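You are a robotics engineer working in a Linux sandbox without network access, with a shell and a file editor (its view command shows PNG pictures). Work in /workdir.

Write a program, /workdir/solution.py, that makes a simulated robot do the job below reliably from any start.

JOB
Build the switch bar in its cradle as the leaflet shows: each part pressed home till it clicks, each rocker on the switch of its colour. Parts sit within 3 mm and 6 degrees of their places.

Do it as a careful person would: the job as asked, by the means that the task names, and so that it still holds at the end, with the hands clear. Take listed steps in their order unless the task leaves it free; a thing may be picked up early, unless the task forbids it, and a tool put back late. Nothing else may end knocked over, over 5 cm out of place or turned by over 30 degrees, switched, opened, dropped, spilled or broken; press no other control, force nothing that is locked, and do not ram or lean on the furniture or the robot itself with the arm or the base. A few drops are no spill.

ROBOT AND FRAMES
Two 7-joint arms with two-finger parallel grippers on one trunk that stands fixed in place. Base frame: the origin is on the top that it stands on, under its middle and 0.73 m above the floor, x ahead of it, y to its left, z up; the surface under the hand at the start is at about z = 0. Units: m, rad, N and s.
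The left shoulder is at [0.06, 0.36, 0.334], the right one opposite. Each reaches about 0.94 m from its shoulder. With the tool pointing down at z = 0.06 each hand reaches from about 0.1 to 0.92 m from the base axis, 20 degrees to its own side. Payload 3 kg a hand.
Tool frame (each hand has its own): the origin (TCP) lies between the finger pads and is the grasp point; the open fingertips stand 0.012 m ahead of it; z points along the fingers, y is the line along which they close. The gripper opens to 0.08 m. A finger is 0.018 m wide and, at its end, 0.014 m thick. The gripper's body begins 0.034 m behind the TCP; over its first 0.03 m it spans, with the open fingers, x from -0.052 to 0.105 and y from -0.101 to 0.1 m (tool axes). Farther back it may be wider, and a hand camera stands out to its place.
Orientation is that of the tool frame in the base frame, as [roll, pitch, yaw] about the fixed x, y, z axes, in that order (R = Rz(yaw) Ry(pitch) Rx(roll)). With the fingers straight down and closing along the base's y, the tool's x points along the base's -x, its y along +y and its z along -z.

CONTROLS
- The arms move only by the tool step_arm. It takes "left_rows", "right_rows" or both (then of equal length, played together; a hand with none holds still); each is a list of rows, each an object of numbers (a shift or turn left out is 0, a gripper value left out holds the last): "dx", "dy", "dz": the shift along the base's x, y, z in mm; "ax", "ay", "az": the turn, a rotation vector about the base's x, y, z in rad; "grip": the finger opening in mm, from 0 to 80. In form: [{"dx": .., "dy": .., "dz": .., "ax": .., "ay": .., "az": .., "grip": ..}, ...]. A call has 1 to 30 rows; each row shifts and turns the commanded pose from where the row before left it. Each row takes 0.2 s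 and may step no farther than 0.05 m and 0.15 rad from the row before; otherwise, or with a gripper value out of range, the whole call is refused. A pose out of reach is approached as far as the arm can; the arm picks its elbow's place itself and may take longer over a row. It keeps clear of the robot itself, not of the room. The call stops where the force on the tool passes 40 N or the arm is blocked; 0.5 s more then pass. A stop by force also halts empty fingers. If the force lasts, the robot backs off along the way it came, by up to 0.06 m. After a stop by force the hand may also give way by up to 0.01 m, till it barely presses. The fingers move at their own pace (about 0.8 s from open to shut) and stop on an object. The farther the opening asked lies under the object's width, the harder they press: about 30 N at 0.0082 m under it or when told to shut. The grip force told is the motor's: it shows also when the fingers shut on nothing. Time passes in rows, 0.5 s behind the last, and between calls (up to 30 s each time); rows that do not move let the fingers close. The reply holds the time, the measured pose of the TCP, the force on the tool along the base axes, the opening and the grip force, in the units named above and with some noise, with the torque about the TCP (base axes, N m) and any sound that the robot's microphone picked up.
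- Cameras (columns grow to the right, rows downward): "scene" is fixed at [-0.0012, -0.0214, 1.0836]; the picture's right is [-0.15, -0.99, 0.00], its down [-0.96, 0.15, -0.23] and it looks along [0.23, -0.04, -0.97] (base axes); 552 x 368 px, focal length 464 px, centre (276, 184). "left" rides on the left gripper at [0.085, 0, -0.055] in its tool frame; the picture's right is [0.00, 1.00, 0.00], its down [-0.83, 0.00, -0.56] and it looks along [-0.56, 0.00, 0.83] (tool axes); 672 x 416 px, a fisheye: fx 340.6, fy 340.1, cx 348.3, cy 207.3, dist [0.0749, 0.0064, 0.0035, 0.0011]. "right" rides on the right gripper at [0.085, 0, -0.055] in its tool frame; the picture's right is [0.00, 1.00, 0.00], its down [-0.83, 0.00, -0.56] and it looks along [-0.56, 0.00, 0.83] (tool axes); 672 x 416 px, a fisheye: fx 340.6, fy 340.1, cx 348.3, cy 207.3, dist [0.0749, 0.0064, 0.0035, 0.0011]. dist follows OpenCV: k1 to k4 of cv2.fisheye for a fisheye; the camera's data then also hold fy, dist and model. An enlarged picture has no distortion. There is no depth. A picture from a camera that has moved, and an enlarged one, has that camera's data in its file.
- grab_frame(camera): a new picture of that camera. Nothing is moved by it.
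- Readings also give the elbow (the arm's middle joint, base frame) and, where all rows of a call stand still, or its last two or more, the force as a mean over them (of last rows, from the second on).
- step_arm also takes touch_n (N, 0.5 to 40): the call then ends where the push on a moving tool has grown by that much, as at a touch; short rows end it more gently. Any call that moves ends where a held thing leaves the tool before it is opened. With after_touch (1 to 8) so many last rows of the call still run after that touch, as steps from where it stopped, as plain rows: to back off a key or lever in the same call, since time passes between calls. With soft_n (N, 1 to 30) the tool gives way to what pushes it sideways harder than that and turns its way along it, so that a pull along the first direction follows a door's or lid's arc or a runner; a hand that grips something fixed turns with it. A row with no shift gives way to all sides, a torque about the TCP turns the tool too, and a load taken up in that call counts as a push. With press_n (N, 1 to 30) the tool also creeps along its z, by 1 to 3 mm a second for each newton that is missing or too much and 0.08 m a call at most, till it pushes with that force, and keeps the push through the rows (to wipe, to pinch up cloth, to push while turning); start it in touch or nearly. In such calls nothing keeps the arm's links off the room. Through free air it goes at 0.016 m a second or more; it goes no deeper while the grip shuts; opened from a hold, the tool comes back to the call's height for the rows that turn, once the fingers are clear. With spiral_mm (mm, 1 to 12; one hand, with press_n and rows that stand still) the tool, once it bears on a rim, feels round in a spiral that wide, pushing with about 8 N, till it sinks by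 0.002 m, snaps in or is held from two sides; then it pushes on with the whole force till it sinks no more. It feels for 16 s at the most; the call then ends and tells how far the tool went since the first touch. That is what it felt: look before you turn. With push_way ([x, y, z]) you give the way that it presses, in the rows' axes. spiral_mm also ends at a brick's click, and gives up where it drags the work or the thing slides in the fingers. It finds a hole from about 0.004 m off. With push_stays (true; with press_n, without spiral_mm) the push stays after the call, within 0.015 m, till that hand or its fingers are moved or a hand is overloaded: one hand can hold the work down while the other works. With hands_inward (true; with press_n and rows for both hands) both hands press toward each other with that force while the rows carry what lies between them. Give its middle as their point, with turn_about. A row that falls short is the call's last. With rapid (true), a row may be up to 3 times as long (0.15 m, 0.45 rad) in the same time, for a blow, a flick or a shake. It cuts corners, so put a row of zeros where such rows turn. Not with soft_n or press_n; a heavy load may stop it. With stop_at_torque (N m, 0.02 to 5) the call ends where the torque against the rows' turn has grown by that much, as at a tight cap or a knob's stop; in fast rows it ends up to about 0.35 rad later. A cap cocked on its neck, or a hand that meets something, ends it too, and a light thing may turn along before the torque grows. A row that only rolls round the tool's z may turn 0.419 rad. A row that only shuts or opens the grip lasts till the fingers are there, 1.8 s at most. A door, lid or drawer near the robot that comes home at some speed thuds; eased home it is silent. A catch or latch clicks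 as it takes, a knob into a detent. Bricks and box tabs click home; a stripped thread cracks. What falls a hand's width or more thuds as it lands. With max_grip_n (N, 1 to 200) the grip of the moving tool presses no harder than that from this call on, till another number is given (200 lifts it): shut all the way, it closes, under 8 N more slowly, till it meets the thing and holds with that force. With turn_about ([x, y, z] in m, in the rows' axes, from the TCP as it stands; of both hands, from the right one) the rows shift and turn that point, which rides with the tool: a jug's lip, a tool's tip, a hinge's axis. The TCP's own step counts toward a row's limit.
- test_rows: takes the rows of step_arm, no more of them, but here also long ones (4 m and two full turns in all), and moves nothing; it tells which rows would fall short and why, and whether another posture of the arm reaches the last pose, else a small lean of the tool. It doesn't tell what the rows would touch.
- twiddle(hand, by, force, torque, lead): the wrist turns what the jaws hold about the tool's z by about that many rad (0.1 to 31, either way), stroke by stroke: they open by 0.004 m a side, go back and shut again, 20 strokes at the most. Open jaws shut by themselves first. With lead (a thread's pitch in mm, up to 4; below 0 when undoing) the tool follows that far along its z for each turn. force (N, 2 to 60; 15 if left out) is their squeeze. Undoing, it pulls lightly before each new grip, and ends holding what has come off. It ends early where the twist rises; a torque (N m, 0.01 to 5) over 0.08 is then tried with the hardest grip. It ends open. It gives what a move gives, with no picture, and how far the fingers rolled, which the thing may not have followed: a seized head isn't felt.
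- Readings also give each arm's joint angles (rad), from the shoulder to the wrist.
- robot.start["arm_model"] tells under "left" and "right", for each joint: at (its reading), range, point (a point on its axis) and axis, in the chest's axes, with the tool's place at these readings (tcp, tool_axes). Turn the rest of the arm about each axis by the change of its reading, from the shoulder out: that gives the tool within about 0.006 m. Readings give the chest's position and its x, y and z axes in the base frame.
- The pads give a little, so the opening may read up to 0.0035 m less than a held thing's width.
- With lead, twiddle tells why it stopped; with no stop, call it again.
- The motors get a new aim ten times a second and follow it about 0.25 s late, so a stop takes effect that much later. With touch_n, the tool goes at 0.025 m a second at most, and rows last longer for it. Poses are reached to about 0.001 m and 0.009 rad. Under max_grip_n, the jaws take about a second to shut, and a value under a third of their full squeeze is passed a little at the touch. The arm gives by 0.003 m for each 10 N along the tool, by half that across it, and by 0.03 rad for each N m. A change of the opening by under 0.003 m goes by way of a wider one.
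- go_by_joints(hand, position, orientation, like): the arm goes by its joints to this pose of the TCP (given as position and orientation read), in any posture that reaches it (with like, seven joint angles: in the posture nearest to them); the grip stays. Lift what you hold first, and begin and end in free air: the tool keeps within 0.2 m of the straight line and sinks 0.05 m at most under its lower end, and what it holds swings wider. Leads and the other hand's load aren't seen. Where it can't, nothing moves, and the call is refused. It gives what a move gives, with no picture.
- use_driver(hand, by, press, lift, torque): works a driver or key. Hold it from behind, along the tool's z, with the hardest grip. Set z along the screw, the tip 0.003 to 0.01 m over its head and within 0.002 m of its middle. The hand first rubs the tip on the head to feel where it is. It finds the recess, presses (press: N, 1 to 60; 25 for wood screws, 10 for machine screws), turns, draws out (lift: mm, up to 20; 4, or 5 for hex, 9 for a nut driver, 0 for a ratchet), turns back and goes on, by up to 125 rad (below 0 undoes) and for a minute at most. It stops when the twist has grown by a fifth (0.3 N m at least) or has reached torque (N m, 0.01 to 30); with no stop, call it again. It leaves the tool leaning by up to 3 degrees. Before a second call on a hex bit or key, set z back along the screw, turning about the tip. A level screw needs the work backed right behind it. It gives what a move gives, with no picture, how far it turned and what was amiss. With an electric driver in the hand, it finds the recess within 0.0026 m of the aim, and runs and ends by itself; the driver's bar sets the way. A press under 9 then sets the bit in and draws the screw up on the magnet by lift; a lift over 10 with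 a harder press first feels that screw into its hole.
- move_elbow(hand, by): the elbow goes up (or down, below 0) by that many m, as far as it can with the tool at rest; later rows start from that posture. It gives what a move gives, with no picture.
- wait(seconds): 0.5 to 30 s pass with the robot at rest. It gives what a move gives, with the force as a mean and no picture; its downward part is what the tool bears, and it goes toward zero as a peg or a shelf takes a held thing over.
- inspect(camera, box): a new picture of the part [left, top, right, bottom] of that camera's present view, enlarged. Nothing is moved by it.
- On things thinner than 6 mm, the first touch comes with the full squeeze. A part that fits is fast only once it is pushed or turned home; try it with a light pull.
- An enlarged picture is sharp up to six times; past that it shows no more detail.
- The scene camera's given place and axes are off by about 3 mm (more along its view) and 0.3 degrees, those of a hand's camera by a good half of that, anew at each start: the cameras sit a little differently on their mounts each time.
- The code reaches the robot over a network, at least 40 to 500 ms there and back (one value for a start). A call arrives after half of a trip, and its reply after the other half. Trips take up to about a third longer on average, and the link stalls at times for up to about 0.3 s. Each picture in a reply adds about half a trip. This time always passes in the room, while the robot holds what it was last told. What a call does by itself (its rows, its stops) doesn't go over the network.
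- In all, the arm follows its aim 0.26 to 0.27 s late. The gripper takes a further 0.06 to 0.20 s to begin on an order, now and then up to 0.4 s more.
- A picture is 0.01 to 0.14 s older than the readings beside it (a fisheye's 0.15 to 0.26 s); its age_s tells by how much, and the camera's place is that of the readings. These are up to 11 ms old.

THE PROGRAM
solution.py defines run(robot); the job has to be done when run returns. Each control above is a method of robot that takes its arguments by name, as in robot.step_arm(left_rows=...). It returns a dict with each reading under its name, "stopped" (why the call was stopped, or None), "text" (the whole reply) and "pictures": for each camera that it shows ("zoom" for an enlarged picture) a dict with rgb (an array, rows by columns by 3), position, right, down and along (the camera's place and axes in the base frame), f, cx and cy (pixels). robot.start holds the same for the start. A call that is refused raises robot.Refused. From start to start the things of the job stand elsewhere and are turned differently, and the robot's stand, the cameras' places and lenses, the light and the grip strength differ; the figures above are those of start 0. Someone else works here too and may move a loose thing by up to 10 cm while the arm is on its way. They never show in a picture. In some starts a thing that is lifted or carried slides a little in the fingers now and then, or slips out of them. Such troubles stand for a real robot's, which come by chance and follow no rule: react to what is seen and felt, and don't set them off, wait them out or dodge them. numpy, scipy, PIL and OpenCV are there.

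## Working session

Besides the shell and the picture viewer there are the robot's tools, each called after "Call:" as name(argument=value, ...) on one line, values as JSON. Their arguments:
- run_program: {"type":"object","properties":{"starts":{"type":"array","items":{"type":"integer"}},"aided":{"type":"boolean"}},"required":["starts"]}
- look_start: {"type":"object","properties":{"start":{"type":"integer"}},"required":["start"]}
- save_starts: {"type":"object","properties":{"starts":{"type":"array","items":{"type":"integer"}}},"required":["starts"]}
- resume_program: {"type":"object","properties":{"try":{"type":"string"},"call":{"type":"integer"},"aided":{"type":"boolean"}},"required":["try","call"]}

Start 0 reads:
time_s: 0.0
left_position: [0.5641, 0.2388, 0.3476]
left_orientation: [3.142, 0.0, -3.142]
left_wrist_force: [-1.0, 0.0, 0.3]
left_wrist_torque: [0.04, -0.02, -0.04]
left_width: 0.0797
left_finger_force: 0.0
left_joint angles: [0.147, -0.099, 0.087, 2.143, 0.009, 1.096, 0.229]
left_elbow: [0.1078, 0.3466, 0.6537]
right_position: [0.5049, -0.1967, 0.3043]
right_orientation: [3.141, 0.0, 3.142]
right_wrist_force: [-0.2, -0.3, -0.2]
right_wrist_torque: [0.02, -0.02, -0.01]
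right_width: 0.0801
right_finger_force: 0.1
right_joint angles: [0.243, -0.188, 0.106, 2.358, 0.024, 0.972, 0.333]
right_elbow: [0.0789, -0.3462, 0.6619]
chest position: [-0.0002, 0.0, 0.3341]
chest axes: [[1.0, 0.0, 0.0], [0.0, 1.0, 0.0], [0.0, 0.0, 1.0]]
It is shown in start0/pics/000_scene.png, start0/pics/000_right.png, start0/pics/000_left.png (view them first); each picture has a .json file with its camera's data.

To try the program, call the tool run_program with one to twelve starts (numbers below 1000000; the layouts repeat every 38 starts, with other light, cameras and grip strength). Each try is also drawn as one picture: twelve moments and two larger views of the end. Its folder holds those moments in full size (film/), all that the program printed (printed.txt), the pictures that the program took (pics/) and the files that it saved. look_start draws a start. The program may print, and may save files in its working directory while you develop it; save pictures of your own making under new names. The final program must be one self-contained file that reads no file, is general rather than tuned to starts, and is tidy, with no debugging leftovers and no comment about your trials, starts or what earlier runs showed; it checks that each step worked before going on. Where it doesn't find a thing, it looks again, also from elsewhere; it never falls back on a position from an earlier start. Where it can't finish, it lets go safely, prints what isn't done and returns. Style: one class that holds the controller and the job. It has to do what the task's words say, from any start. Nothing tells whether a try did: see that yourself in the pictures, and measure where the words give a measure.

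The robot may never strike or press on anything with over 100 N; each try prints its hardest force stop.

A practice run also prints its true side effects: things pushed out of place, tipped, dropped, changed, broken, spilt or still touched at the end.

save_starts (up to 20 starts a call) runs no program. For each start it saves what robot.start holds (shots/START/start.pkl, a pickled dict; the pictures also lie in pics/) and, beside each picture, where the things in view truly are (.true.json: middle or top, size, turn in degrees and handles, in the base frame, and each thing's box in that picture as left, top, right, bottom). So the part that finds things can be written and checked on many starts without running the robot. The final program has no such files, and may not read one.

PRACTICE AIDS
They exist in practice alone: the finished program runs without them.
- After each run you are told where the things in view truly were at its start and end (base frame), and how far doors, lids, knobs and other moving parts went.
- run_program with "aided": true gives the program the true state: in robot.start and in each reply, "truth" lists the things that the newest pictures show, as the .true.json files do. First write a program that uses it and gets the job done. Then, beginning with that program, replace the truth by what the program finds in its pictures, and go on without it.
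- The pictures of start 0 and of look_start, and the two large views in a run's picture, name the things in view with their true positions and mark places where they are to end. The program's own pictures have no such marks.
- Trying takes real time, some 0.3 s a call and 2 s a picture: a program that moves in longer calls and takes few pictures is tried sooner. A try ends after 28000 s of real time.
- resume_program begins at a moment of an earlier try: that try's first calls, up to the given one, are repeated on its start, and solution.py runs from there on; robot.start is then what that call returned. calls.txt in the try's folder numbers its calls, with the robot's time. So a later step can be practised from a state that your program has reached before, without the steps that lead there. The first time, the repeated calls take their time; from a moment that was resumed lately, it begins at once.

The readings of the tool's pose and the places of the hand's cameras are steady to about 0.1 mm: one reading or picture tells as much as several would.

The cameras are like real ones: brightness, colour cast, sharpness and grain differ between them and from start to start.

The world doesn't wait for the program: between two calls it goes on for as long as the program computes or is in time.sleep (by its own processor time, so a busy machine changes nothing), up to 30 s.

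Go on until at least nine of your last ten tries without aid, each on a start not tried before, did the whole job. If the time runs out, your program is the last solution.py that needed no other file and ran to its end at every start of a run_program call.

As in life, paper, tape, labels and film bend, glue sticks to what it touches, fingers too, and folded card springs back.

```bash
cd /workdir; ls -laR . | head -60; cat start0/pics/*.json; nproc; python3 -V
```

```text
.:
total 16
drwxr-xr-x  4 agent agent 4096 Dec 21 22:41 .
drwxr-xr-x 22 root  root  4096 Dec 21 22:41 ..
drwxr-xr-x  2 agent agent 4096 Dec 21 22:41 pics
drwxr-xr-x  3 agent agent 4096 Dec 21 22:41 start0

./pics:
total 8
drwxr-xr-x 2 agent agent 4096 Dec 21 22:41 .
drwxr-xr-x 4 agent agent 4096 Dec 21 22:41 ..

./start0:
total 12
drwxr-xr-x 3 agent agent 4096 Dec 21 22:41 .
drwxr-xr-x 4 agent agent 4096 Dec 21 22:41 ..
drwxr-xr-x 2 agent agent 4096 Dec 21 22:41 pics

./start0/pics:
total 1012
drwxr-xr-x 2 agent agent   4096 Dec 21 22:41 .
drwxr-xr-x 3 agent agent   4096 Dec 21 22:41 ..
-rw-r--r-- 1 agent agent    270 Jan  1  1970 000_left.json
-rw-r--r-- 1 agent agent 357693 Jan  1  1970 000_left.png
-rw-r--r-- 1 agent agent    270 Jan  1  1970 000_right.json
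-rw-r--r-- 1 agent agent 359808 Jan  1  1970 000_right.png
-rw-r--r-- 1 agent agent    201 Jan  1  1970 000_scene.json
-rw-r--r-- 1 agent agent 291237 Jan  1  1970 000_scene.png
{"position": [0.479, 0.2384, 0.4025], "right": [-0.0014, 1.0, -0.0004], "down": [0.8271, 0.0014, 0.5622], "along": [0.5622, 0.0005, -0.8271], "f": 340.6, "cx": 348.3, "cy": 207.3, "fy": 340.1, "dist": [0.0749, 0.0064, 0.0035, 0.0011], "model": "fisheye", "age_s": 0.236}{"position": [0.4187, -0.1971, 0.3595], "right": [-0.0017, 1.0, -0.0006], "down": [0.827, 0.0017, 0.5622], "along": [0.5622, 0.0004, -0.827], "f": 340.6, "cx": 348.3, "cy": 207.3, "fy": 340.1, "dist": [0.0749, 0.0064, 0.0035, 0.0011], "model": "fisheye", "age_s": 0.197}{"position": [-0.0012, -0.0214, 1.0836], "right": [-0.1528, -0.9883, 0.0], "down": [-0.9617, 0.1487, -0.2303], "along": [0.2276, -0.0352, -0.9731], "f": 464.3, "cx": 276.0, "cy": 184.0, "age_s": 0.046}2
Python 3.13.15
```

View /workdir/start0/pics/000_scene.png

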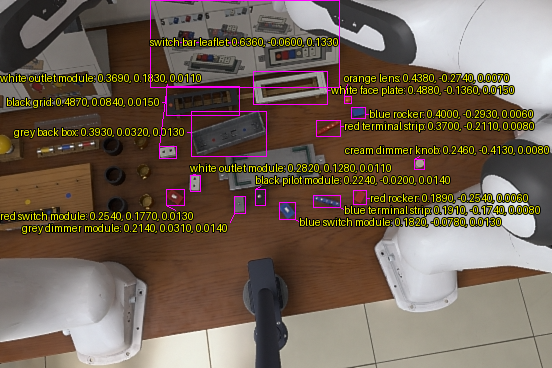

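View /workdir/start0/pics/000_right.png

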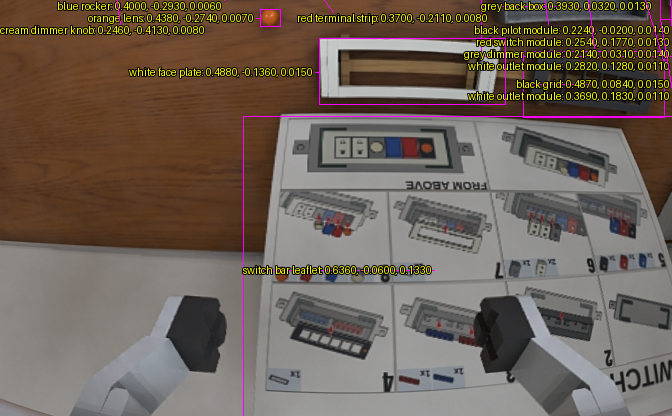

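View /workdir/start0/pics/000_left.png

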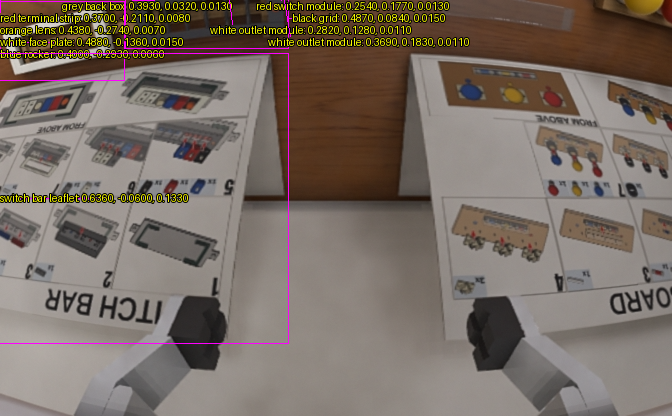

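Call:
save_starts(starts=[0,1,2,3,4,5,6,7,8,9,10,11,12,13,14,15,16,17,18,19])

```text
shots/0: start.pkl, pics/000_scene.true.json, pics/000_right.true.json, pics/000_left.true.json
shots/1: start.pkl, pics/000_scene.true.json, pics/000_right.true.json, pics/000_left.true.json
shots/2: start.pkl, pics/000_scene.true.json, pics/000_right.true.json, pics/000_left.true.json
shots/3: start.pkl, pics/000_scene.true.json, pics/000_right.true.json, pics/000_left.true.json
shots/4: start.pkl, pics/000_scene.true.json, pics/000_right.true.json, pics/000_left.true.json
shots/5: start.pkl, pics/000_scene.true.json, pics/000_right.true.json, pics/000_left.true.json
shots/6: start.pkl, pics/000_scene.true.json, pics/000_right.true.json, pics/000_left.true.json
shots/7: start.pkl, pics/000_scene.true.json, pics/000_right.true.json, pics/000_left.true.json
shots/8: start.pkl, pics/000_scene.true.json, pics/000_right.true.json, pics/000_left.true.json
shots/9: start.pkl, pics/000_scene.true.json, pics/000_right.true.json, pics/000_left.true.json
shots/10: start.pkl, pics/000_scene.true.json, pics/000_right.true.json, pics/000_left.true.json
shots/11: start.pkl, pics/000_scene.true.json, pics/000_right.true.json, pics/000_left.true.json
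shots/12: start.pkl, pics/000_scene.true.json, pics/000_right.true.json, pics/000_left.true.json
shots/13: start.pkl, pics/000_scene.true.json, pics/000_right.true.json, pics/000_left.true.json
shots/14: start.pkl, pics/000_scene.true.json, pics/000_right.true.json, pics/000_left.true.json
shots/15: start.pkl, pics/000_scene.true.json, pics/000_right.true.json, pics/000_left.true.json
shots/16: start.pkl, pics/000_scene.true.json, pics/000_right.true.json, pics/000_left.true.json
shots/17: start.pkl, pics/000_scene.true.json, pics/000_right.true.json, pics/000_left.true.json
shots/18: start.pkl, pics/000_scene.true.json, pics/000_right.true.json, pics/000_left.true.json
shots/19: start.pkl, pics/000_scene.true.json, pics/000_right.true.json, pics/000_left.true.json
```

Call:
look_start(start=1)

```text
time_s: 0.0
left_position: [0.506, 0.249, 0.3324]
left_orientation: [3.141, 0.0, 3.141]
left_wrist_force: [1.0, -0.3, -0.2]
left_wrist_torque: [-0.01, 0.02, -0.01]
left_width: 0.08
left_finger_force: 0.1
left_joint angles: [0.133, -0.264, 0.106, 2.356, 0.031, 1.045, 0.22]
left_elbow: [0.056, 0.3528, 0.6603]
right_position: [0.5478, -0.142, 0.2446]
right_orientation: [-3.141, 0.0, -3.14]
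right_wrist_force: [-0.2, 0.2, 0.7]
right_wrist_torque: [0.02, -0.01, 0.0]
right_width: 0.0799
right_finger_force: 0.0
right_joint angles: [0.674, 0.07, -0.255, 2.227, 0.023, 0.848, 0.401]
right_elbow: [0.1536, -0.3142, 0.6447]
chest position: [-0.0001, -0.0, 0.334]
chest axes: [[1.0, 0.0004, 0.0], [-0.0004, 1.0, 0.0], [0.0, 0.0, 1.0]]
pictures: runs/002_start1/pics/000_scene.png, runs/002_start1/pics/000_right.png, runs/002_start1/pics/000_left.png
```

```bash
cd /workdir; ls -R shots/0 runs; cat shots/0/pics/000_scene.true.json; echo; python3 -c "
import pickle
d=pickle.load(open('shots/0/start.pkl','rb'))
for k,v in d.items():
    if k=='pictures':
        for c,p in v.items(): print(c,{a:(b if a!='rgb' else b.shape) for a,b in p.items()})
    else: print(k,v)
"; pip list 2>/dev/null; free -g
```

```text
runs:
002_start1

runs/002_start1:
pics

runs/002_start1/pics:
000_left.json
000_left.png
000_right.json
000_right.png
000_scene.json
000_scene.png

shots/0:
pics
start.pkl

shots/0/pics:
000_left.json
000_left.png
000_left.true.json
000_right.json
000_right.png
000_right.true.json
000_scene.json
000_scene.png
000_scene.true.json
{"time_s": 0.0, "things": [{"name": "grey back box", "centre": [0.393, 0.032, 0.013], "size": [0.174, 0.056, 0.026], "yaw": -80.0, "tilt": 0, "foot_top_z": [0.0, 0.026], "box": [191, 111, 266, 156]}, {"name": "red terminal strip", "centre": [0.37, -0.211, 0.008], "size": [0.064, 0.009, 0.015], "yaw": -70.0, "tilt": 0, "foot_top_z": [0.0, 0.015], "box": [316, 120, 340, 136]}, {"name": "blue terminal strip", "centre": [0.191, -0.174, 0.008], "size": [0.064, 0.009, 0.015], "yaw": 65.0, "tilt": 0, "foot_top_z": [0.0, 0.015], "box": [313, 195, 340, 207]}, {"name": "black grid", "centre": [0.487, 0.084, 0.015], "size": [0.174, 0.05, 0.009], "yaw":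 -90.0, "tilt": 0, "foot_top_z": [0.01, 0.019], "box": [166, 86, 239, 115]}, {"name": "black pilot module", "centre": [0.224, -0.02, 0.014], "size": [0.022, 0.036, 0.027], "yaw": 85.0, "tilt": 0, "foot_top_z": [0.0, 0.028], "box": [255, 189, 265, 205]}, {"name": "red switch module", "centre": [0.254, 0.177, 0.013], "size": [0.022, 0.036, 0.026], "yaw": 136.0, "tilt": 0, "foot_top_z": [0.0, 0.026], "box": [166, 189, 184, 205]}, {"name": "blue switch module", "centre": [0.182, -0.078, 0.013], "size": [0.022, 0.036, 0.026], "yaw": 119.0, "tilt": 0, "foot_top_z": [0.0, 0.026], "box": [279, 202, 295, 219]}, {"name": "grey dimmer module", "centre": [0.214, 0.031, 0.014], "size": [0.022, 0.036, 0.028], "yaw": 85.0, "tilt": 0, "foot_top_z": [0.0, 0.029], "box": [234, 196, 245, 213]}, {"name": "white outlet module", "centre": [0.282, 0.128, 0.011], "size": [0.022, 0.036, 0.021], "yaw": -100.0, "tilt": 0, "foot_top_z": [0.0, 0.021], "box": [190, 175, 200, 191]}, {"name": "white outlet module", "centre": [0.369, 0.183, 0.011], "size": [0.022, 0.036, 0.021], "yaw": -178.0, "tilt": 0, "foot_top_z": [0.0, 0.021], "box": [159, 146, 176, 158]}, {"name": "white face plate", "centre": [0.488, -0.136, 0.015], "size": [0.178, 0.058, 0.009], "yaw": -90.0, "tilt": 0, "foot_top_z": [0.01, 0.019], "box": [253, 71, 327, 104]}, {"name": "orange lens", "centre": [0.438, -0.274, 0.007], "size": [0.016, 0.016, 0.014], "yaw": 105.0, "tilt": 0, "foot_top_z": [0.0, 0.014], "box": [344, 96, 351, 103]}, {"name": "red rocker", "centre": [0.189, -0.254, 0.006], "size": [0.019, 0.028, 0.011], "yaw": 51.0, "tilt": 0, "foot_top_z": [0.0, 0.011], "box": [353, 190, 366, 204]}, {"name": "blue rocker", "centre": [0.4, -0.293, 0.006], "size": [0.019, 0.028, 0.011], "yaw": 4.0, "tilt": 0, "foot_top_z": [0.0, 0.011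], "box": [351, 107, 365, 118]}, {"name": "cream dimmer knob", "centre": [0.246, -0.413, 0.008], "size": [0.02, 0.02, 0.015], "yaw": 60.0, "tilt": 0, "foot_top_z": [0.0, 0.015], "box": [414, 159, 424, 169]}, {"name": "switch bar leaflet", "centre": [0.636, -0.06, 0.133], "size": [0.42, 0.193, 0.265], "yaw": -90.0, "tilt": 0, "foot_top_z": [0.0, 0.265], "box": [150, 0, 339, 87]}]}
stopped None
text time_s: 0.0
left_position: [0.5641, 0.2388, 0.3476]
left_orientation: [3.142, 0.0, -3.142]
left_wrist_force: [-1.0, 0.0, 0.3]
left_wrist_torque: [0.04, -0.02, -0.04]
left_width: 0.0797
left_finger_force: 0.0
left_joint angles: [0.147, -0.099, 0.087, 2.143, 0.009, 1.096, 0.229]
left_elbow: [0.1078, 0.3466, 0.6537]
right_position: [0.5049, -0.1967, 0.3043]
right_orientation: [3.141, 0.0, 3.142]
right_wrist_force: [-0.2, -0.3, -0.2]
right_wrist_torque: [0.02, -0.02, -0.01]
right_width: 0.0801
right_finger_force: 0.1
right_joint angles: [0.243, -0.188, 0.106, 2.358, 0.024, 0.972, 0.333]
right_elbow: [0.0789, -0.3462, 0.6619]
chest position: [-0.0002, 0.0, 0.3341]
chest axes: [[1.0, 0.0, 0.0], [0.0, 1.0, 0.0], [0.0, 0.0, 1.0]]
time_s 0.0
left_position [0.5641, 0.2388, 0.3476]
left_orientation [3.142, 0.0, -3.142]
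left_wrist_force [-1.0, 0.0, 0.3]
left_wrist_torque [0.04, -0.02, -0.04]
left_width 0.0797
left_finger_force 0.0
left_joint angles [0.147, -0.099, 0.087, 2.143, 0.009, 1.096, 0.229]
left_elbow [0.1078, 0.3466, 0.6537]
right_position [0.5049, -0.1967, 0.3043]
right_orientation [3.141, 0.0, 3.142]
right_wrist_force [-0.2, -0.3, -0.2]
right_wrist_torque [0.02, -0.02, -0.01]
right_width 0.0801
right_finger_force 0.1
right_joint angles [0.243, -0.188, 0.106, 2.358, 0.024, 0.972, 0.333]
right_elbow [0.0789, -0.3462, 0.6619]
chest position [-0.0002, 0.0, 0.3341]
chest axes [[1.0, 0.0, 0.0], [0.0, 1.0, 0.0], [0.0, 0.0, 1.0]]
scene {'position': array([-0.0012, -0.0214,  1.0836]), 'right': array([-0.1528, -0.9883,  0.    ]), 'down': array([-0.9617,  0.1487, -0.2303]), 'along': array([ 0.2276, -0.0352, -0.9731]), 'f': 464.3, 'cx': 276.0, 'cy': 184.0, 'age_s': 0.046, 'rgb': (368, 552, 3)}
right {'position': array([ 0.4187, -0.1971,  0.3595]), 'right': array([-1.7e-03,  1.0e+00, -6.0e-04]), 'down': array([0.827 , 0.0017, 0.5622]), 'along': array([ 5.622e-01,  4.000e-04, -8.270e-01]), 'f': 340.6, 'cx': 348.3, 'cy': 207.3, 'fy': 340.1, 'dist': array([0.0749, 0.0064, 0.0035, 0.0011]), 'model': 'fisheye', 'age_s': 0.197, 'rgb': (416, 672, 3)}
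left {'position': array([0.479 , 0.2384, 0.4025]), 'right': array([-1.4e-03,  1.0e+00, -4.0e-04]), 'down': array([0.8271, 0.0014, 0.5622]), 'along': array([ 5.622e-01,  5.000e-04, -8.271e-01]), 'f': 340.6, 'cx': 348.3, 'cy': 207.3, 'fy': 340.1, 'dist': array([0.0749, 0.0064, 0.0035, 0.0011]), 'model': 'fisheye', 'age_s': 0.236, 'rgb': (416, 672, 3)}
arm_model {'left': {'at': [0.14678, -0.09896, 0.08657, 2.14379, 0.0096, 1.09624, 0.22864], 'range': [[-2.86234, 2.86234], [-1.72788, 1.72788], [-2.86234, 2.86234], [0.10472, 3.03687], [-2.86234, 2.86234], [-0.57596, 3.12414], [-3.64774, 2.07694]], 'point': [[0.06, 0.36, 0.0], [0.06, 0.36, 0.0], [0.0291, 0.3646, 0.3145], [0.109, 0.3455, 0.3226], [0.4782, 0.2588, 0.2206], [0.4782, 0.2588, 0.2206], [0.5639, 0.2389, 0.1136]], 'axis': [[0.0, 0.0, -1.0], [0.1463, 0.9892, 0.0], [0.0977, -0.0144, -0.9951], [0.2309, 0.973, 0.0085], [-0.8664, 0.2016, 0.4569], [0.2266, 0.974, 0.0], [-0.0001, 0.0, 1.0]], 'slides': [False, False, False, False, False, False, False], 'tcp': [0.564, 0.2389, 0.0136], 'tool_axes': [[-1.0, -0.0001, -0.0001], [-0.0001, 1.0, 0.0], [0.0001, 0.0, -1.0]]}, 'right': {'at': [0.2426, -0.18815, 0.10594, 2.35724, 0.02391, 0.9718, 0.33318], 'range': [[-2.86234, 2.86234], [-1.72788, 1.72788], [-2.86234, 2.86234], [0.10472, 3.03687], [-2.86234, 2.86234], [-0.57596, 3.12414], [-3.64774, 2.07694]], 'point': [[0.06, -0.36, 0.0], [0.06, -0.36, 0.0], [0.0026, -0.3742, 0.3105], [0.0787, -0.3464, 0.3258], [0.4217, -0.2256, 0.1774], [0.4217, -0.2256, 0.1774], [0.5049, -0.1968, 0.0704]], 'axis': [[0.0, 0.0, 1.0], [-0.2403, 0.9707, 0.0], [-0.1816, -0.045, 0.9823], [-0.3398, 0.9403, -0.0198], [0.7805, 0.2701, -0.5638], [-0.3271, 0.945, 0.0], [0.0, 0.0, -1.0]], 'slides': [False, False, False, False, False, False, False], 'tcp': [0.5049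, -0.1968, -0.0296], 'tool_axes': [[-1.0, 0.0, 0.0], [0.0, 1.0, 0.0], [0.0, 0.0, -1.0]]}}
               total        used        free      shared  buff/cache   available
Mem:               3           0           3           0           0           3
Swap:              0           0           0
```

Call:
save_starts(starts=[20,21,22,23,24,25,26,27,28,29,30,31,32,33,34,35,36,37,38,39])

```text
shots/20: start.pkl, pics/000_scene.true.json, pics/000_right.true.json, pics/000_left.true.json
shots/21: start.pkl, pics/000_scene.true.json, pics/000_right.true.json, pics/000_left.true.json
shots/22: start.pkl, pics/000_scene.true.json, pics/000_right.true.json, pics/000_left.true.json
shots/23: start.pkl, pics/000_scene.true.json, pics/000_right.true.json, pics/000_left.true.json
shots/24: start.pkl, pics/000_scene.true.json, pics/000_right.true.json, pics/000_left.true.json
shots/25: start.pkl, pics/000_scene.true.json, pics/000_right.true.json, pics/000_left.true.json
shots/26: start.pkl, pics/000_scene.true.json, pics/000_right.true.json, pics/000_left.true.json
shots/27: start.pkl, pics/000_scene.true.json, pics/000_right.true.json, pics/000_left.true.json
shots/28: start.pkl, pics/000_scene.true.json, pics/000_right.true.json, pics/000_left.true.json
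shots/29: start.pkl, pics/000_scene.true.json, pics/000_right.true.json, pics/000_left.true.json
shots/30: start.pkl, pics/000_scene.true.json, pics/000_right.true.json, pics/000_left.true.json
shots/31: start.pkl, pics/000_scene.true.json, pics/000_right.true.json, pics/000_left.true.json
shots/32: start.pkl, pics/000_scene.true.json, pics/000_right.true.json, pics/000_left.true.json
shots/33: start.pkl, pics/000_scene.true.json, pics/000_right.true.json, pics/000_left.true.json
shots/34: start.pkl, pics/000_scene.true.json, pics/000_right.true.json, pics/000_left.true.json
shots/35: start.pkl, pics/000_scene.true.json, pics/000_right.true.json, pics/000_left.true.json
shots/36: start.pkl, pics/000_scene.true.json, pics/000_right.true.json, pics/000_left.true.json
shots/37: start.pkl, pics/000_scene.true.json, pics/000_right.true.json, pics/000_left.true.json
shots/38: start.pkl, pics/000_scene.true.json, pics/000_right.true.json, pics/000_left.true.json
shots/39: start.pkl, pics/000_scene.true.json, pics/000_right.true.json, pics/000_left.true.json
```

View /workdir/runs/002_start1/pics/000_scene.png

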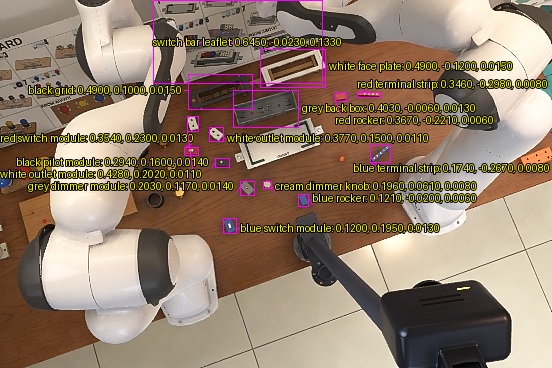

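```bash
cd /workdir; mkdir -p v; python3 -c "
from PIL import Image
for s in range(0,40,8):
    im=Image.new('RGB',(552*3,368*3))
    for i in range(8):
        im.paste(Image.open(f'shots/{s+i}/pics/000_scene.png'),((i%3)*552,(i//3)*368))
    im.save(f'v/sheet{s}.png')
Image.open('shots/0/pics/000_scene.png').resize((1656,1104),Image.BICUBIC).save('v/s0.png')
import json,collections
import numpy as np
D=collections.defaultdict(list)
for s in range(40):
    t=json.load(open(f'shots/{s}/pics/000_scene.true.json'))['things']
    c=json.load(open(f'shots/{s}/pics/000_scene.json'))
    print(s,len(t),c['position'],c['along'],c['f'])
    for a in t: D[a['name']].append(a['centre']+[a['yaw'],a['tilt']]+a['size'])
np.set_printoptions(suppress=True,precision=3,linewidth=200)
for k,v in D.items():
    v=np.array(v);print(k,len(v),v.min(0),v.max(0))
"; python3 -c "
import cv2,scipy,numpy;print(cv2.__version__,scipy.__version__,numpy.__version__)"
```

```text
0 16 [-0.0012, -0.0214, 1.0836] [0.2276, -0.0352, -0.9731] 464.3
1 16 [-0.0171, 0.1196, 1.392] [0.1498, -0.0527, -0.9873] 505.5
2 16 [-0.0117, 0.1054, 1.0982] [0.2617, -0.0394, -0.9643] 379.6
3 16 [0.1107, 0.0253, 1.0113] [0.1694, -0.0465, -0.9844] 476.9
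4 16 [0.1097, -0.2235, 1.0754] [0.0936, 0.2354, -0.9674] 505.5
5 16 [0.0473, -0.7394, 0.6391] [0.3989, 0.7072, -0.5838] 452.0
6 16 [0.1287, -0.1039, 1.0148] [0.1884, 0.0949, -0.9775] 454.8
7 16 [0.1254, -0.6729, 0.7856] [0.3216, 0.6203, -0.7154] 505.5
8 16 [0.0906, 0.6334, 0.7368] [0.2962, -0.6624, -0.6882] 505.5
9 16 [0.0615, -0.1162, 0.9875] [0.2711, 0.0205, -0.9623] 477.0
10 16 [0.0677, 0.6682, 0.7092] [0.1659, -0.7598, -0.6286] 463.6
11 16 [-0.1631, 0.1269, 1.3821] [0.2966, -0.1223, -0.9471] 505.5
12 16 [-0.1687, 0.0626, 1.4354] [0.242, -0.057, -0.9686] 475.7
13 16 [0.1085, 0.6689, 0.7643] [0.3428, -0.579, -0.7398] 505.5
14 16 [0.1327, 0.5643, 0.6892] [0.3243, -0.6481, -0.689] 505.5
15 16 [0.0425, -0.0635, 1.0291] [0.2301, 0.051, -0.9718] 415.5
16 16 [-0.1427, 0.3058, 0.8627] [0.4455, -0.377, -0.812] 499.4
17 16 [0.1064, -0.1584, 1.0767] [0.1297, 0.0176, -0.9914] 384.6
18 16 [0.0773, -0.7957, 0.8367] [0.1945, 0.5956, -0.7794] 457.1
19 16 [0.1104, -0.7391, 0.7172] [0.245, 0.6673, -0.7034] 461.4
20 16 [-0.2137, -0.3648, 0.8495] [0.4923, 0.5404, -0.6824] 505.5
21 16 [0.065, -0.0977, 1.0455] [0.1797, 0.1794, -0.9672] 476.4
22 16 [0.0737, -0.7124, 0.782] [0.2704, 0.6632, -0.6979] 502.1
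23 16 [0.07, -0.7474, 0.6633] [0.3719, 0.702, -0.6073] 459.3
24 16 [-0.2647, -0.3828, 0.7539] [0.5741, 0.4753, -0.6667] 490.3
25 16 [-0.122, 0.0408, 1.4359] [0.2342, -0.0199, -0.972] 505.5
26 16 [0.0981, 0.035, 1.0403] [0.1347, 0.0282, -0.9905] 360.6
27 16 [0.0368, 0.1085, 1.0886] [0.1707, -0.0321, -0.9848] 361.3
28 16 [0.0436, -0.7737, 0.8265] [0.3099, 0.6529, -0.6912] 505.5
29 16 [0.1275, -0.899, 0.6737] [0.2376, 0.7906, -0.5643] 505.5
30 16 [0.0279, -0.1572, 1.0232] [0.197, 0.0555, -0.9788] 446.6
31 16 [0.1399, 0.6254, 0.6988] [0.2451, -0.706, -0.6644] 471.9
32 16 [0.0327, -0.7002, 0.6483] [0.3854, 0.7114, -0.5877] 449.9
33 16 [0.001, -0.1036, 1.123] [0.2056, 0.0414, -0.9778] 349.9
34 16 [0.1238, -0.6711, 0.6549] [0.317, 0.7108, -0.6278] 442.7
35 16 [0.1458, -0.0549, 1.013] [0.1039, 0.0313, -0.9941] 358.3
36 16 [-0.0416, -0.0785, 1.0086] [0.3401, 0.1882, -0.9214] 388.1
37 16 [0.1231, 0.7682, 0.5914] [0.3205, -0.8012, -0.5054] 505.5
38 16 [0.1344, 0.0557, 1.0398] [0.1751, -0.1136, -0.978] 426.3
39 16 [-0.0817, 0.0345, 1.0882] [0.3049, 0.0131, -0.9523] 347.0
grey back box 40 [   0.102   -0.187    0.013 -174.       0.       0.174    0.056    0.026] [  0.413   0.163   0.013 161.      0.      0.174   0.056   0.026]
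red terminal strip 38 [   0.089   -0.391    0.008 -178.       0.       0.064    0.009    0.015] [  0.515   0.028   0.008 177.      0.      0.064   0.009   0.015]
blue terminal strip 40 [   0.052   -0.489    0.008 -167.       0.       0.064    0.009    0.015] [  0.542   0.176   0.008 175.      0.      0.064   0.009   0.015]
black grid 40 [  0.44   -0.07    0.015 -92.      0.      0.174   0.05    0.009] [  0.499   0.2     0.015 -89.      0.      0.174   0.05    0.009]
black pilot module 39 [   0.072   -0.109    0.014 -176.       0.       0.022    0.036    0.027] [  0.513   0.291   0.014 171.      0.      0.022   0.036   0.027]
red switch module 39 [   0.111   -0.195    0.013 -164.       0.       0.022    0.036    0.026] [  0.491   0.348   0.013 177.      0.      0.022   0.036   0.026]
blue switch module 40 [   0.057   -0.144    0.013 -176.       0.       0.022    0.036    0.026] [  0.583   0.313   0.013 151.      0.      0.022   0.036   0.026]
grey dimmer module 39 [   0.07    -0.2      0.014 -172.       0.       0.022    0.036    0.028] [  0.464   0.294   0.014 179.      0.      0.022   0.036   0.028]
white outlet module 79 [   0.094   -0.186    0.011 -178.       0.       0.022    0.036    0.021] [  0.544   0.348   0.011 179.      0.      0.022   0.036   0.021]
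white face plate 40 [  0.44   -0.29    0.015 -92.      0.      0.178   0.058   0.009] [  0.498  -0.02    0.015 -89.      0.      0.178   0.058   0.009]
orange lens 35 [   0.103   -0.44     0.007 -170.       0.       0.016    0.016    0.014] [  0.461   0.221   0.007 179.      0.      0.016   0.016   0.014]
red rocker 40 [   0.114   -0.367    0.006 -177.       0.       0.019    0.028    0.011] [  0.465   0.077   0.006 170.      0.      0.019   0.028   0.011]
blue rocker 39 [   0.054   -0.455    0.006 -153.       0.       0.019    0.028    0.011] [  0.524   0.035   0.006 171.      0.      0.019   0.028   0.011]
cream dimmer knob 37 [   0.145   -0.455    0.008 -177.       0.       0.02     0.02     0.015] [  0.524   0.156   0.008 179.      0.      0.02    0.02    0.015]
switch bar leaflet 37 [  0.589  -0.207   0.133 -91.      0.      0.42    0.193   0.265] [  0.65    0.106   0.133 -89.      0.      0.42    0.193   0.265]
clear fuse guard 3 [  0.48    0.42    0.011 -90.      0.      0.154   0.026   0.022] [  0.48    0.47    0.011 -90.      0.      0.154   0.026   0.022]
brass lamp shell 6 [  0.355   0.295   0.013 -90.      0.      0.029   0.035   0.025] [  0.405   0.395   0.013 -90.      0.      0.029   0.035   0.025]
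test board leaflet 5 [  0.585   0.52    0.133 -90.      0.      0.42    0.193   0.265] [  0.636   0.57    0.133 -90.      0.      0.42    0.193   0.265]
frame rest 3 [  0.486  -0.149   0.005 -92.      0.      0.358   0.064   0.01 ] [  0.495  -0.06    0.005 -89.      0.      0.358   0.064   0.01 ]
black skirt ring 1 [  0.405   0.365   0.014 -90.      0.      0.044   0.044   0.027] [  0.405   0.365   0.014 -90.      0.      0.044   0.044   0.027]
4.12.0 1.16.1 2.3.5
```

View /workdir/v/s0.png

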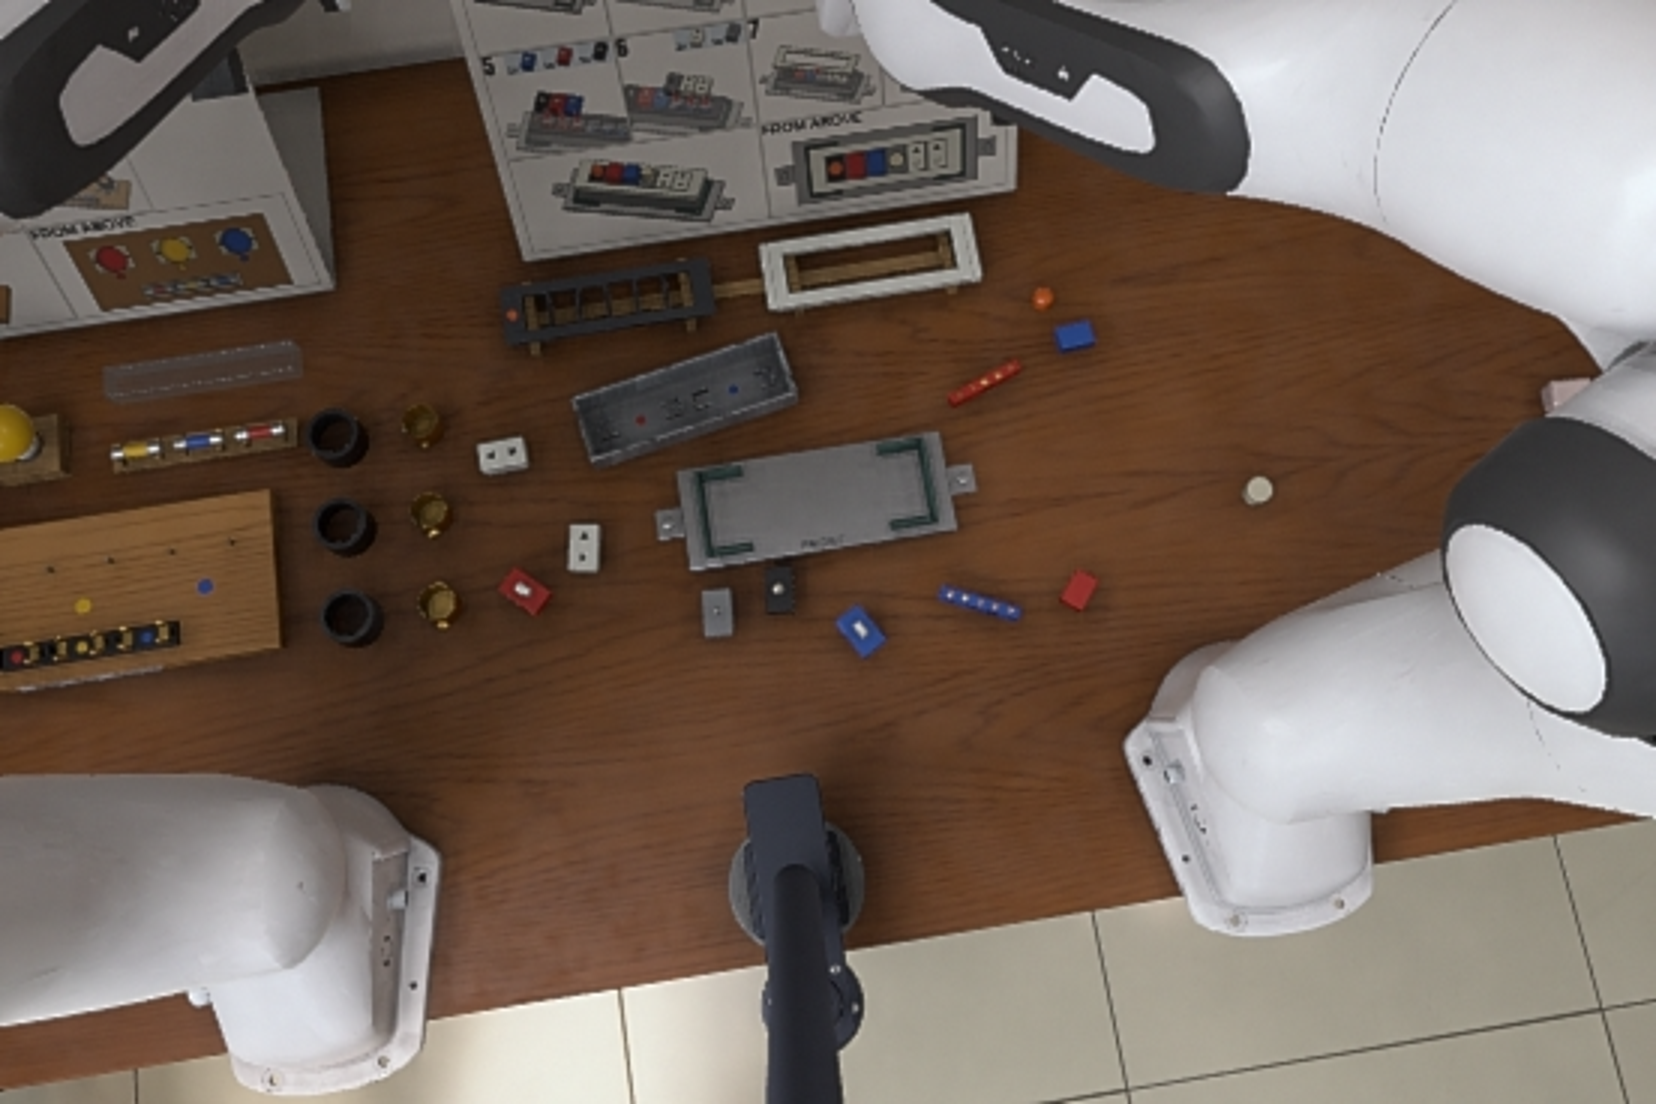

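View /workdir/v/sheet0.png

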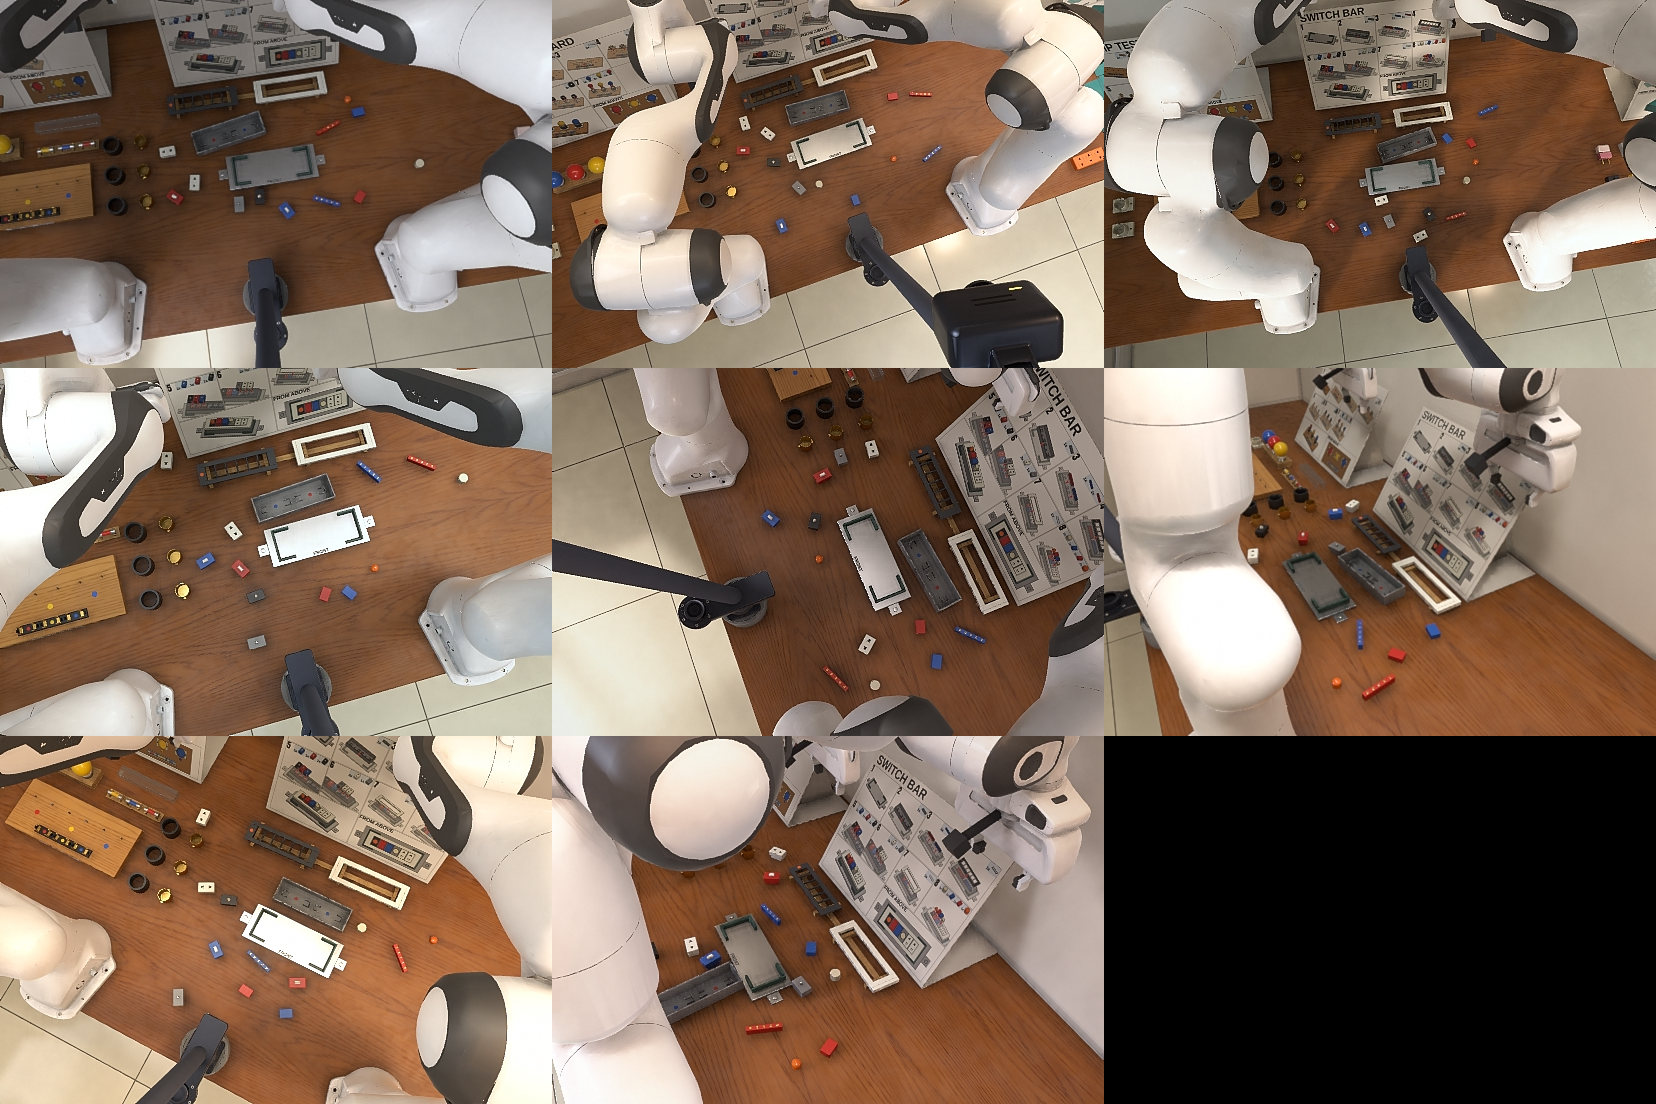

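```bash
cd /workdir; cat > solution.py <<'E'
import numpy as np, time
from scipy.spatial.transform import Rotation as Ro
def Rz(a): return Ro.from_euler('z',a).as_matrix()
def Ry(a): return Ro.from_euler('y',a).as_matrix()
DOWN=np.diag([-1.,1,-1])
class C:
    def __init__(s,r): s.r=r; s.last=r.start
    def pose(s,h): return np.array(s.last[h+'_position']),Ro.from_euler('xyz',s.last[h+'_orientation']).as_matrix()
    def go(s,h,p,R,**k):
        p0,R0=s.pose(h); d=(np.array(p)-p0)*1000; w=Ro.from_matrix(R@R0.T).as_rotvec()
        n=int(max(1,np.ceil(np.linalg.norm(d)/35),np.ceil(np.linalg.norm(w)/0.12)))
        rows=[dict(dx=d[0]/n,dy=d[1]/n,dz=d[2]/n,ax=w[0]/n,ay=w[1]/n,az=w[2]/n)]*n+[{}]
        s.last=s.r.step_arm(**{h+'_rows':rows},**k)
        print(s.last['text'], list(s.last['pictures']))
def run(robot):
    c=C(robot)
    c.go('left',[0.45,0.45,0.35],DOWN)
    c.go('right',[0.42,-0.06,0.36],Ry(-0.25)@DOWN)
    t=time.time()
    r=robot.grab_frame(camera='right'); print(r['text'],list(r.keys()))
    for b in ([170,0,510,210],[170,100,340,205],[340,100,510,205],[170,0,340,105],[340,0,510,105],[170,200,510,410]):
        r=robot.inspect(camera='right',box=b); print(r['text'], {k:(v if k!='rgb' else v.shape) for k,v in r['pictures']['zoom'].items()})
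    c.go('right',[0.35,-0.35,0.35],DOWN)
    for b in ([150,0,350,100],[150,70,350,200],[160,100,260,166],[220,135,330,200]):
        r=robot.inspect(camera='scene',box=b); print(r['text'], {k:(v if k!='rgb' else v.shape) for k,v in r['pictures']['zoom'].items()})
E
```

```text
(no output)
```

Call:
run_program(starts=[0], aided=true)

```text
start 0: the program ran to its end; ended at 10 s after 14 calls; force stops 0; side effects: none; picture: runs/004_start0/film.png
truly, at the start (base frame, m): grey back box middle [0.393, 0.032, 0.013], turned -80.0 degrees; red terminal strip middle [0.37, -0.211, 0.008], turned -70.0 degrees; blue terminal strip middle [0.191, -0.174, 0.008], turned 65.0 degrees; black grid middle [0.487, 0.084, 0.015], turned -90.0 degrees; black pilot module middle [0.224, -0.02, 0.014], turned 85.0 degrees; red switch module middle [0.254, 0.177, 0.013], turned 136.0 degrees; blue switch module middle [0.182, -0.078, 0.013], turned 119.0 degrees; grey dimmer module middle [0.214, 0.031, 0.014], turned 85.0 degrees; white outlet module middle [0.282, 0.128, 0.011], turned -100.0 degrees; white outlet module middle [0.369, 0.183, 0.011], turned -178.0 degrees; white face plate middle [0.488, -0.136, 0.015], turned -90.0 degrees; orange lens middle [0.438, -0.274, 0.007], turned 105.0 degrees; red rocker middle [0.189, -0.254, 0.006], turned 51.0 degrees; blue rocker middle [0.4, -0.293, 0.006], turned 4.0 degrees; cream dimmer knob middle [0.246, -0.413, 0.008], turned 60.0 degrees; switch bar leaflet middle [0.636, -0.06, 0.133], turned -90.0 degrees
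truly, at the end (base frame, m): grey back box middle [0.393, 0.032, 0.013], turned -80.0 degrees; red terminal strip middle [0.37, -0.211, 0.008], turned -70.0 degrees; blue terminal strip middle [0.191, -0.174, 0.008], turned 65.0 degrees; black grid middle [0.487, 0.084, 0.015], turned -90.0 degrees; black pilot module middle [0.224, -0.02, 0.014], turned 85.0 degrees; red switch module middle [0.254, 0.177, 0.013], turned 136.0 degrees; blue switch module middle [0.182, -0.078, 0.013], turned 119.0 degrees; grey dimmer module middle [0.214, 0.031, 0.014], turned 85.0 degrees; white outlet module middle [0.282, 0.128, 0.011], turned -100.0 degrees; white outlet module middle [0.369, 0.183, 0.011], turned -178.0 degrees; white face plate middle [0.488, -0.136, 0.015], turned -90.0 degrees; orange lens middle [0.438, -0.274, 0.007], turned 105.0 degrees; red rocker middle [0.189, -0.254, 0.006], turned 51.0 degrees; blue rocker middle [0.4, -0.293, 0.006], turned 4.0 degrees; cream dimmer knob middle [0.246, -0.413, 0.008], turned 60.0 degrees; yellow bulb middle [0.435, 0.56, 0.041], turned -90.0 degrees
), 'down': array([0.6615, 0.0051, 0.7499]), 'along': array([ 0.7499,  0.0017, -0.6615]), 'f': 1143.0, 'cx': 30.5, 'cy': 923.6, 'age_s': 0.21, 'rgb': (672, 672, 3)}
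1.67 times; it has an f, cx and cy of its own {'position': array([ 0.3228, -0.0608,  0.3935]), 'right': array([-0.0046,  1.    , -0.0028]), 'down': array([0.6615, 0.0051, 0.7499]), 'along': array([ 0.7499,  0.0017, -0.6615]), 'f': 567.8, 'cx': 354.8, 'cy': 140.4, 'age_s': 0.199, 'rgb': (672, 672, 3)}
time_s: 9.0
left_position: [0.4488, 0.4487, 0.3499]
left_orientation: [3.142, 0.0, -3.142]
left_wrist_force: [-0.1, 0.2, -0.1]
left_wrist_torque: [0.01, -0.01, -0.01]
left_width: 0.0797
left_finger_force: 0.0
left_joint angles: [-0.042, -0.478, -0.168, 2.501, -0.086, 1.115, -0.152]
left_elbow: [-0.0152, 0.3703, 0.6524]
right_position: [0.3501, -0.3503, 0.3493]
right_orientation: [3.136, -0.004, 3.14]
right_wrist_force: [0.0, 0.1, 0.1]
right_wrist_torque: [0.0, 0.0, -0.01]
right_width: 0.0801
right_finger_force: 0.0
right_joint angles: [0.183, -0.873, -0.133, 2.761, -0.101, 1.253, 0.133]
right_elbow: [-0.1249, -0.4037, 0.5972]
right joints allow a turn about the tool's z of: [2.618, -4.712]
chest position: [-0.0002, 0.0, 0.3341]
chest axes: [[1.0, -0.0001, 0.0], [0.0001, 1.0, 0.0], [0.0, 0.0, 1.0]] []
2.76 times; it has an f, cx and cy of its own {'position': array([-0.0012, -0.0214,  1.0836]), 'right': array([-0.1528, -0.9883,  0.    ]), 'down': array([-0.9617,  0.1487, -0.2303]), 'along': array([ 0.2276, -0.0352, -0.9731]), 'f': 1281.5, 'cx': 347.8, 'cy': 507.8, 'age_s': 0.06, 'rgb': (368, 552, 3)}
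2.76 times; it has an f, cx and cy of its own {'position': array([-0.0012, -0.0214,  1.0836]), 'right': array([-0.1528, -0.9883,  0.    ]), 'down': array([-0.9617,  0.1487, -0.2303]), 'along': array([ 0.2276, -0.0352, -0.9731]), 'f': 1281.5, 'cx': 347.8, 'cy': 319.2, 'age_s': 0.053, 'rgb': (368, 552, 3)}
5.52 times; it has an f, cx and cy of its own {'position': array([-0.0012, -0.0214,  1.0836]), 'right': array([-0.1528, -0.9883,  0.    ]), 'down': array([-0.9617,  0.1487, -0.2303]), 'along': array([ 0.2276, -0.0352, -0.9731]), 'f': 2563.0, 'cx': 640.3, 'cy': 465.5, 'age_s': 0.057, 'rgb': (368, 552, 3)}
5.02 times; it has an f, cx and cy of its own {'position': array([-0.0012, -0.0214,  1.0836]), 'right': array([-0.1528, -0.9883,  0.    ]), 'down': array([-0.9617,  0.1487, -0.2303]), 'along': array([ 0.2276, -0.0352, -0.9731]), 'f': 2330.0, 'cx': 281.0, 'cy': 266.8, 'age_s': 0.06, 'rgb': (368, 552, 3)}
```

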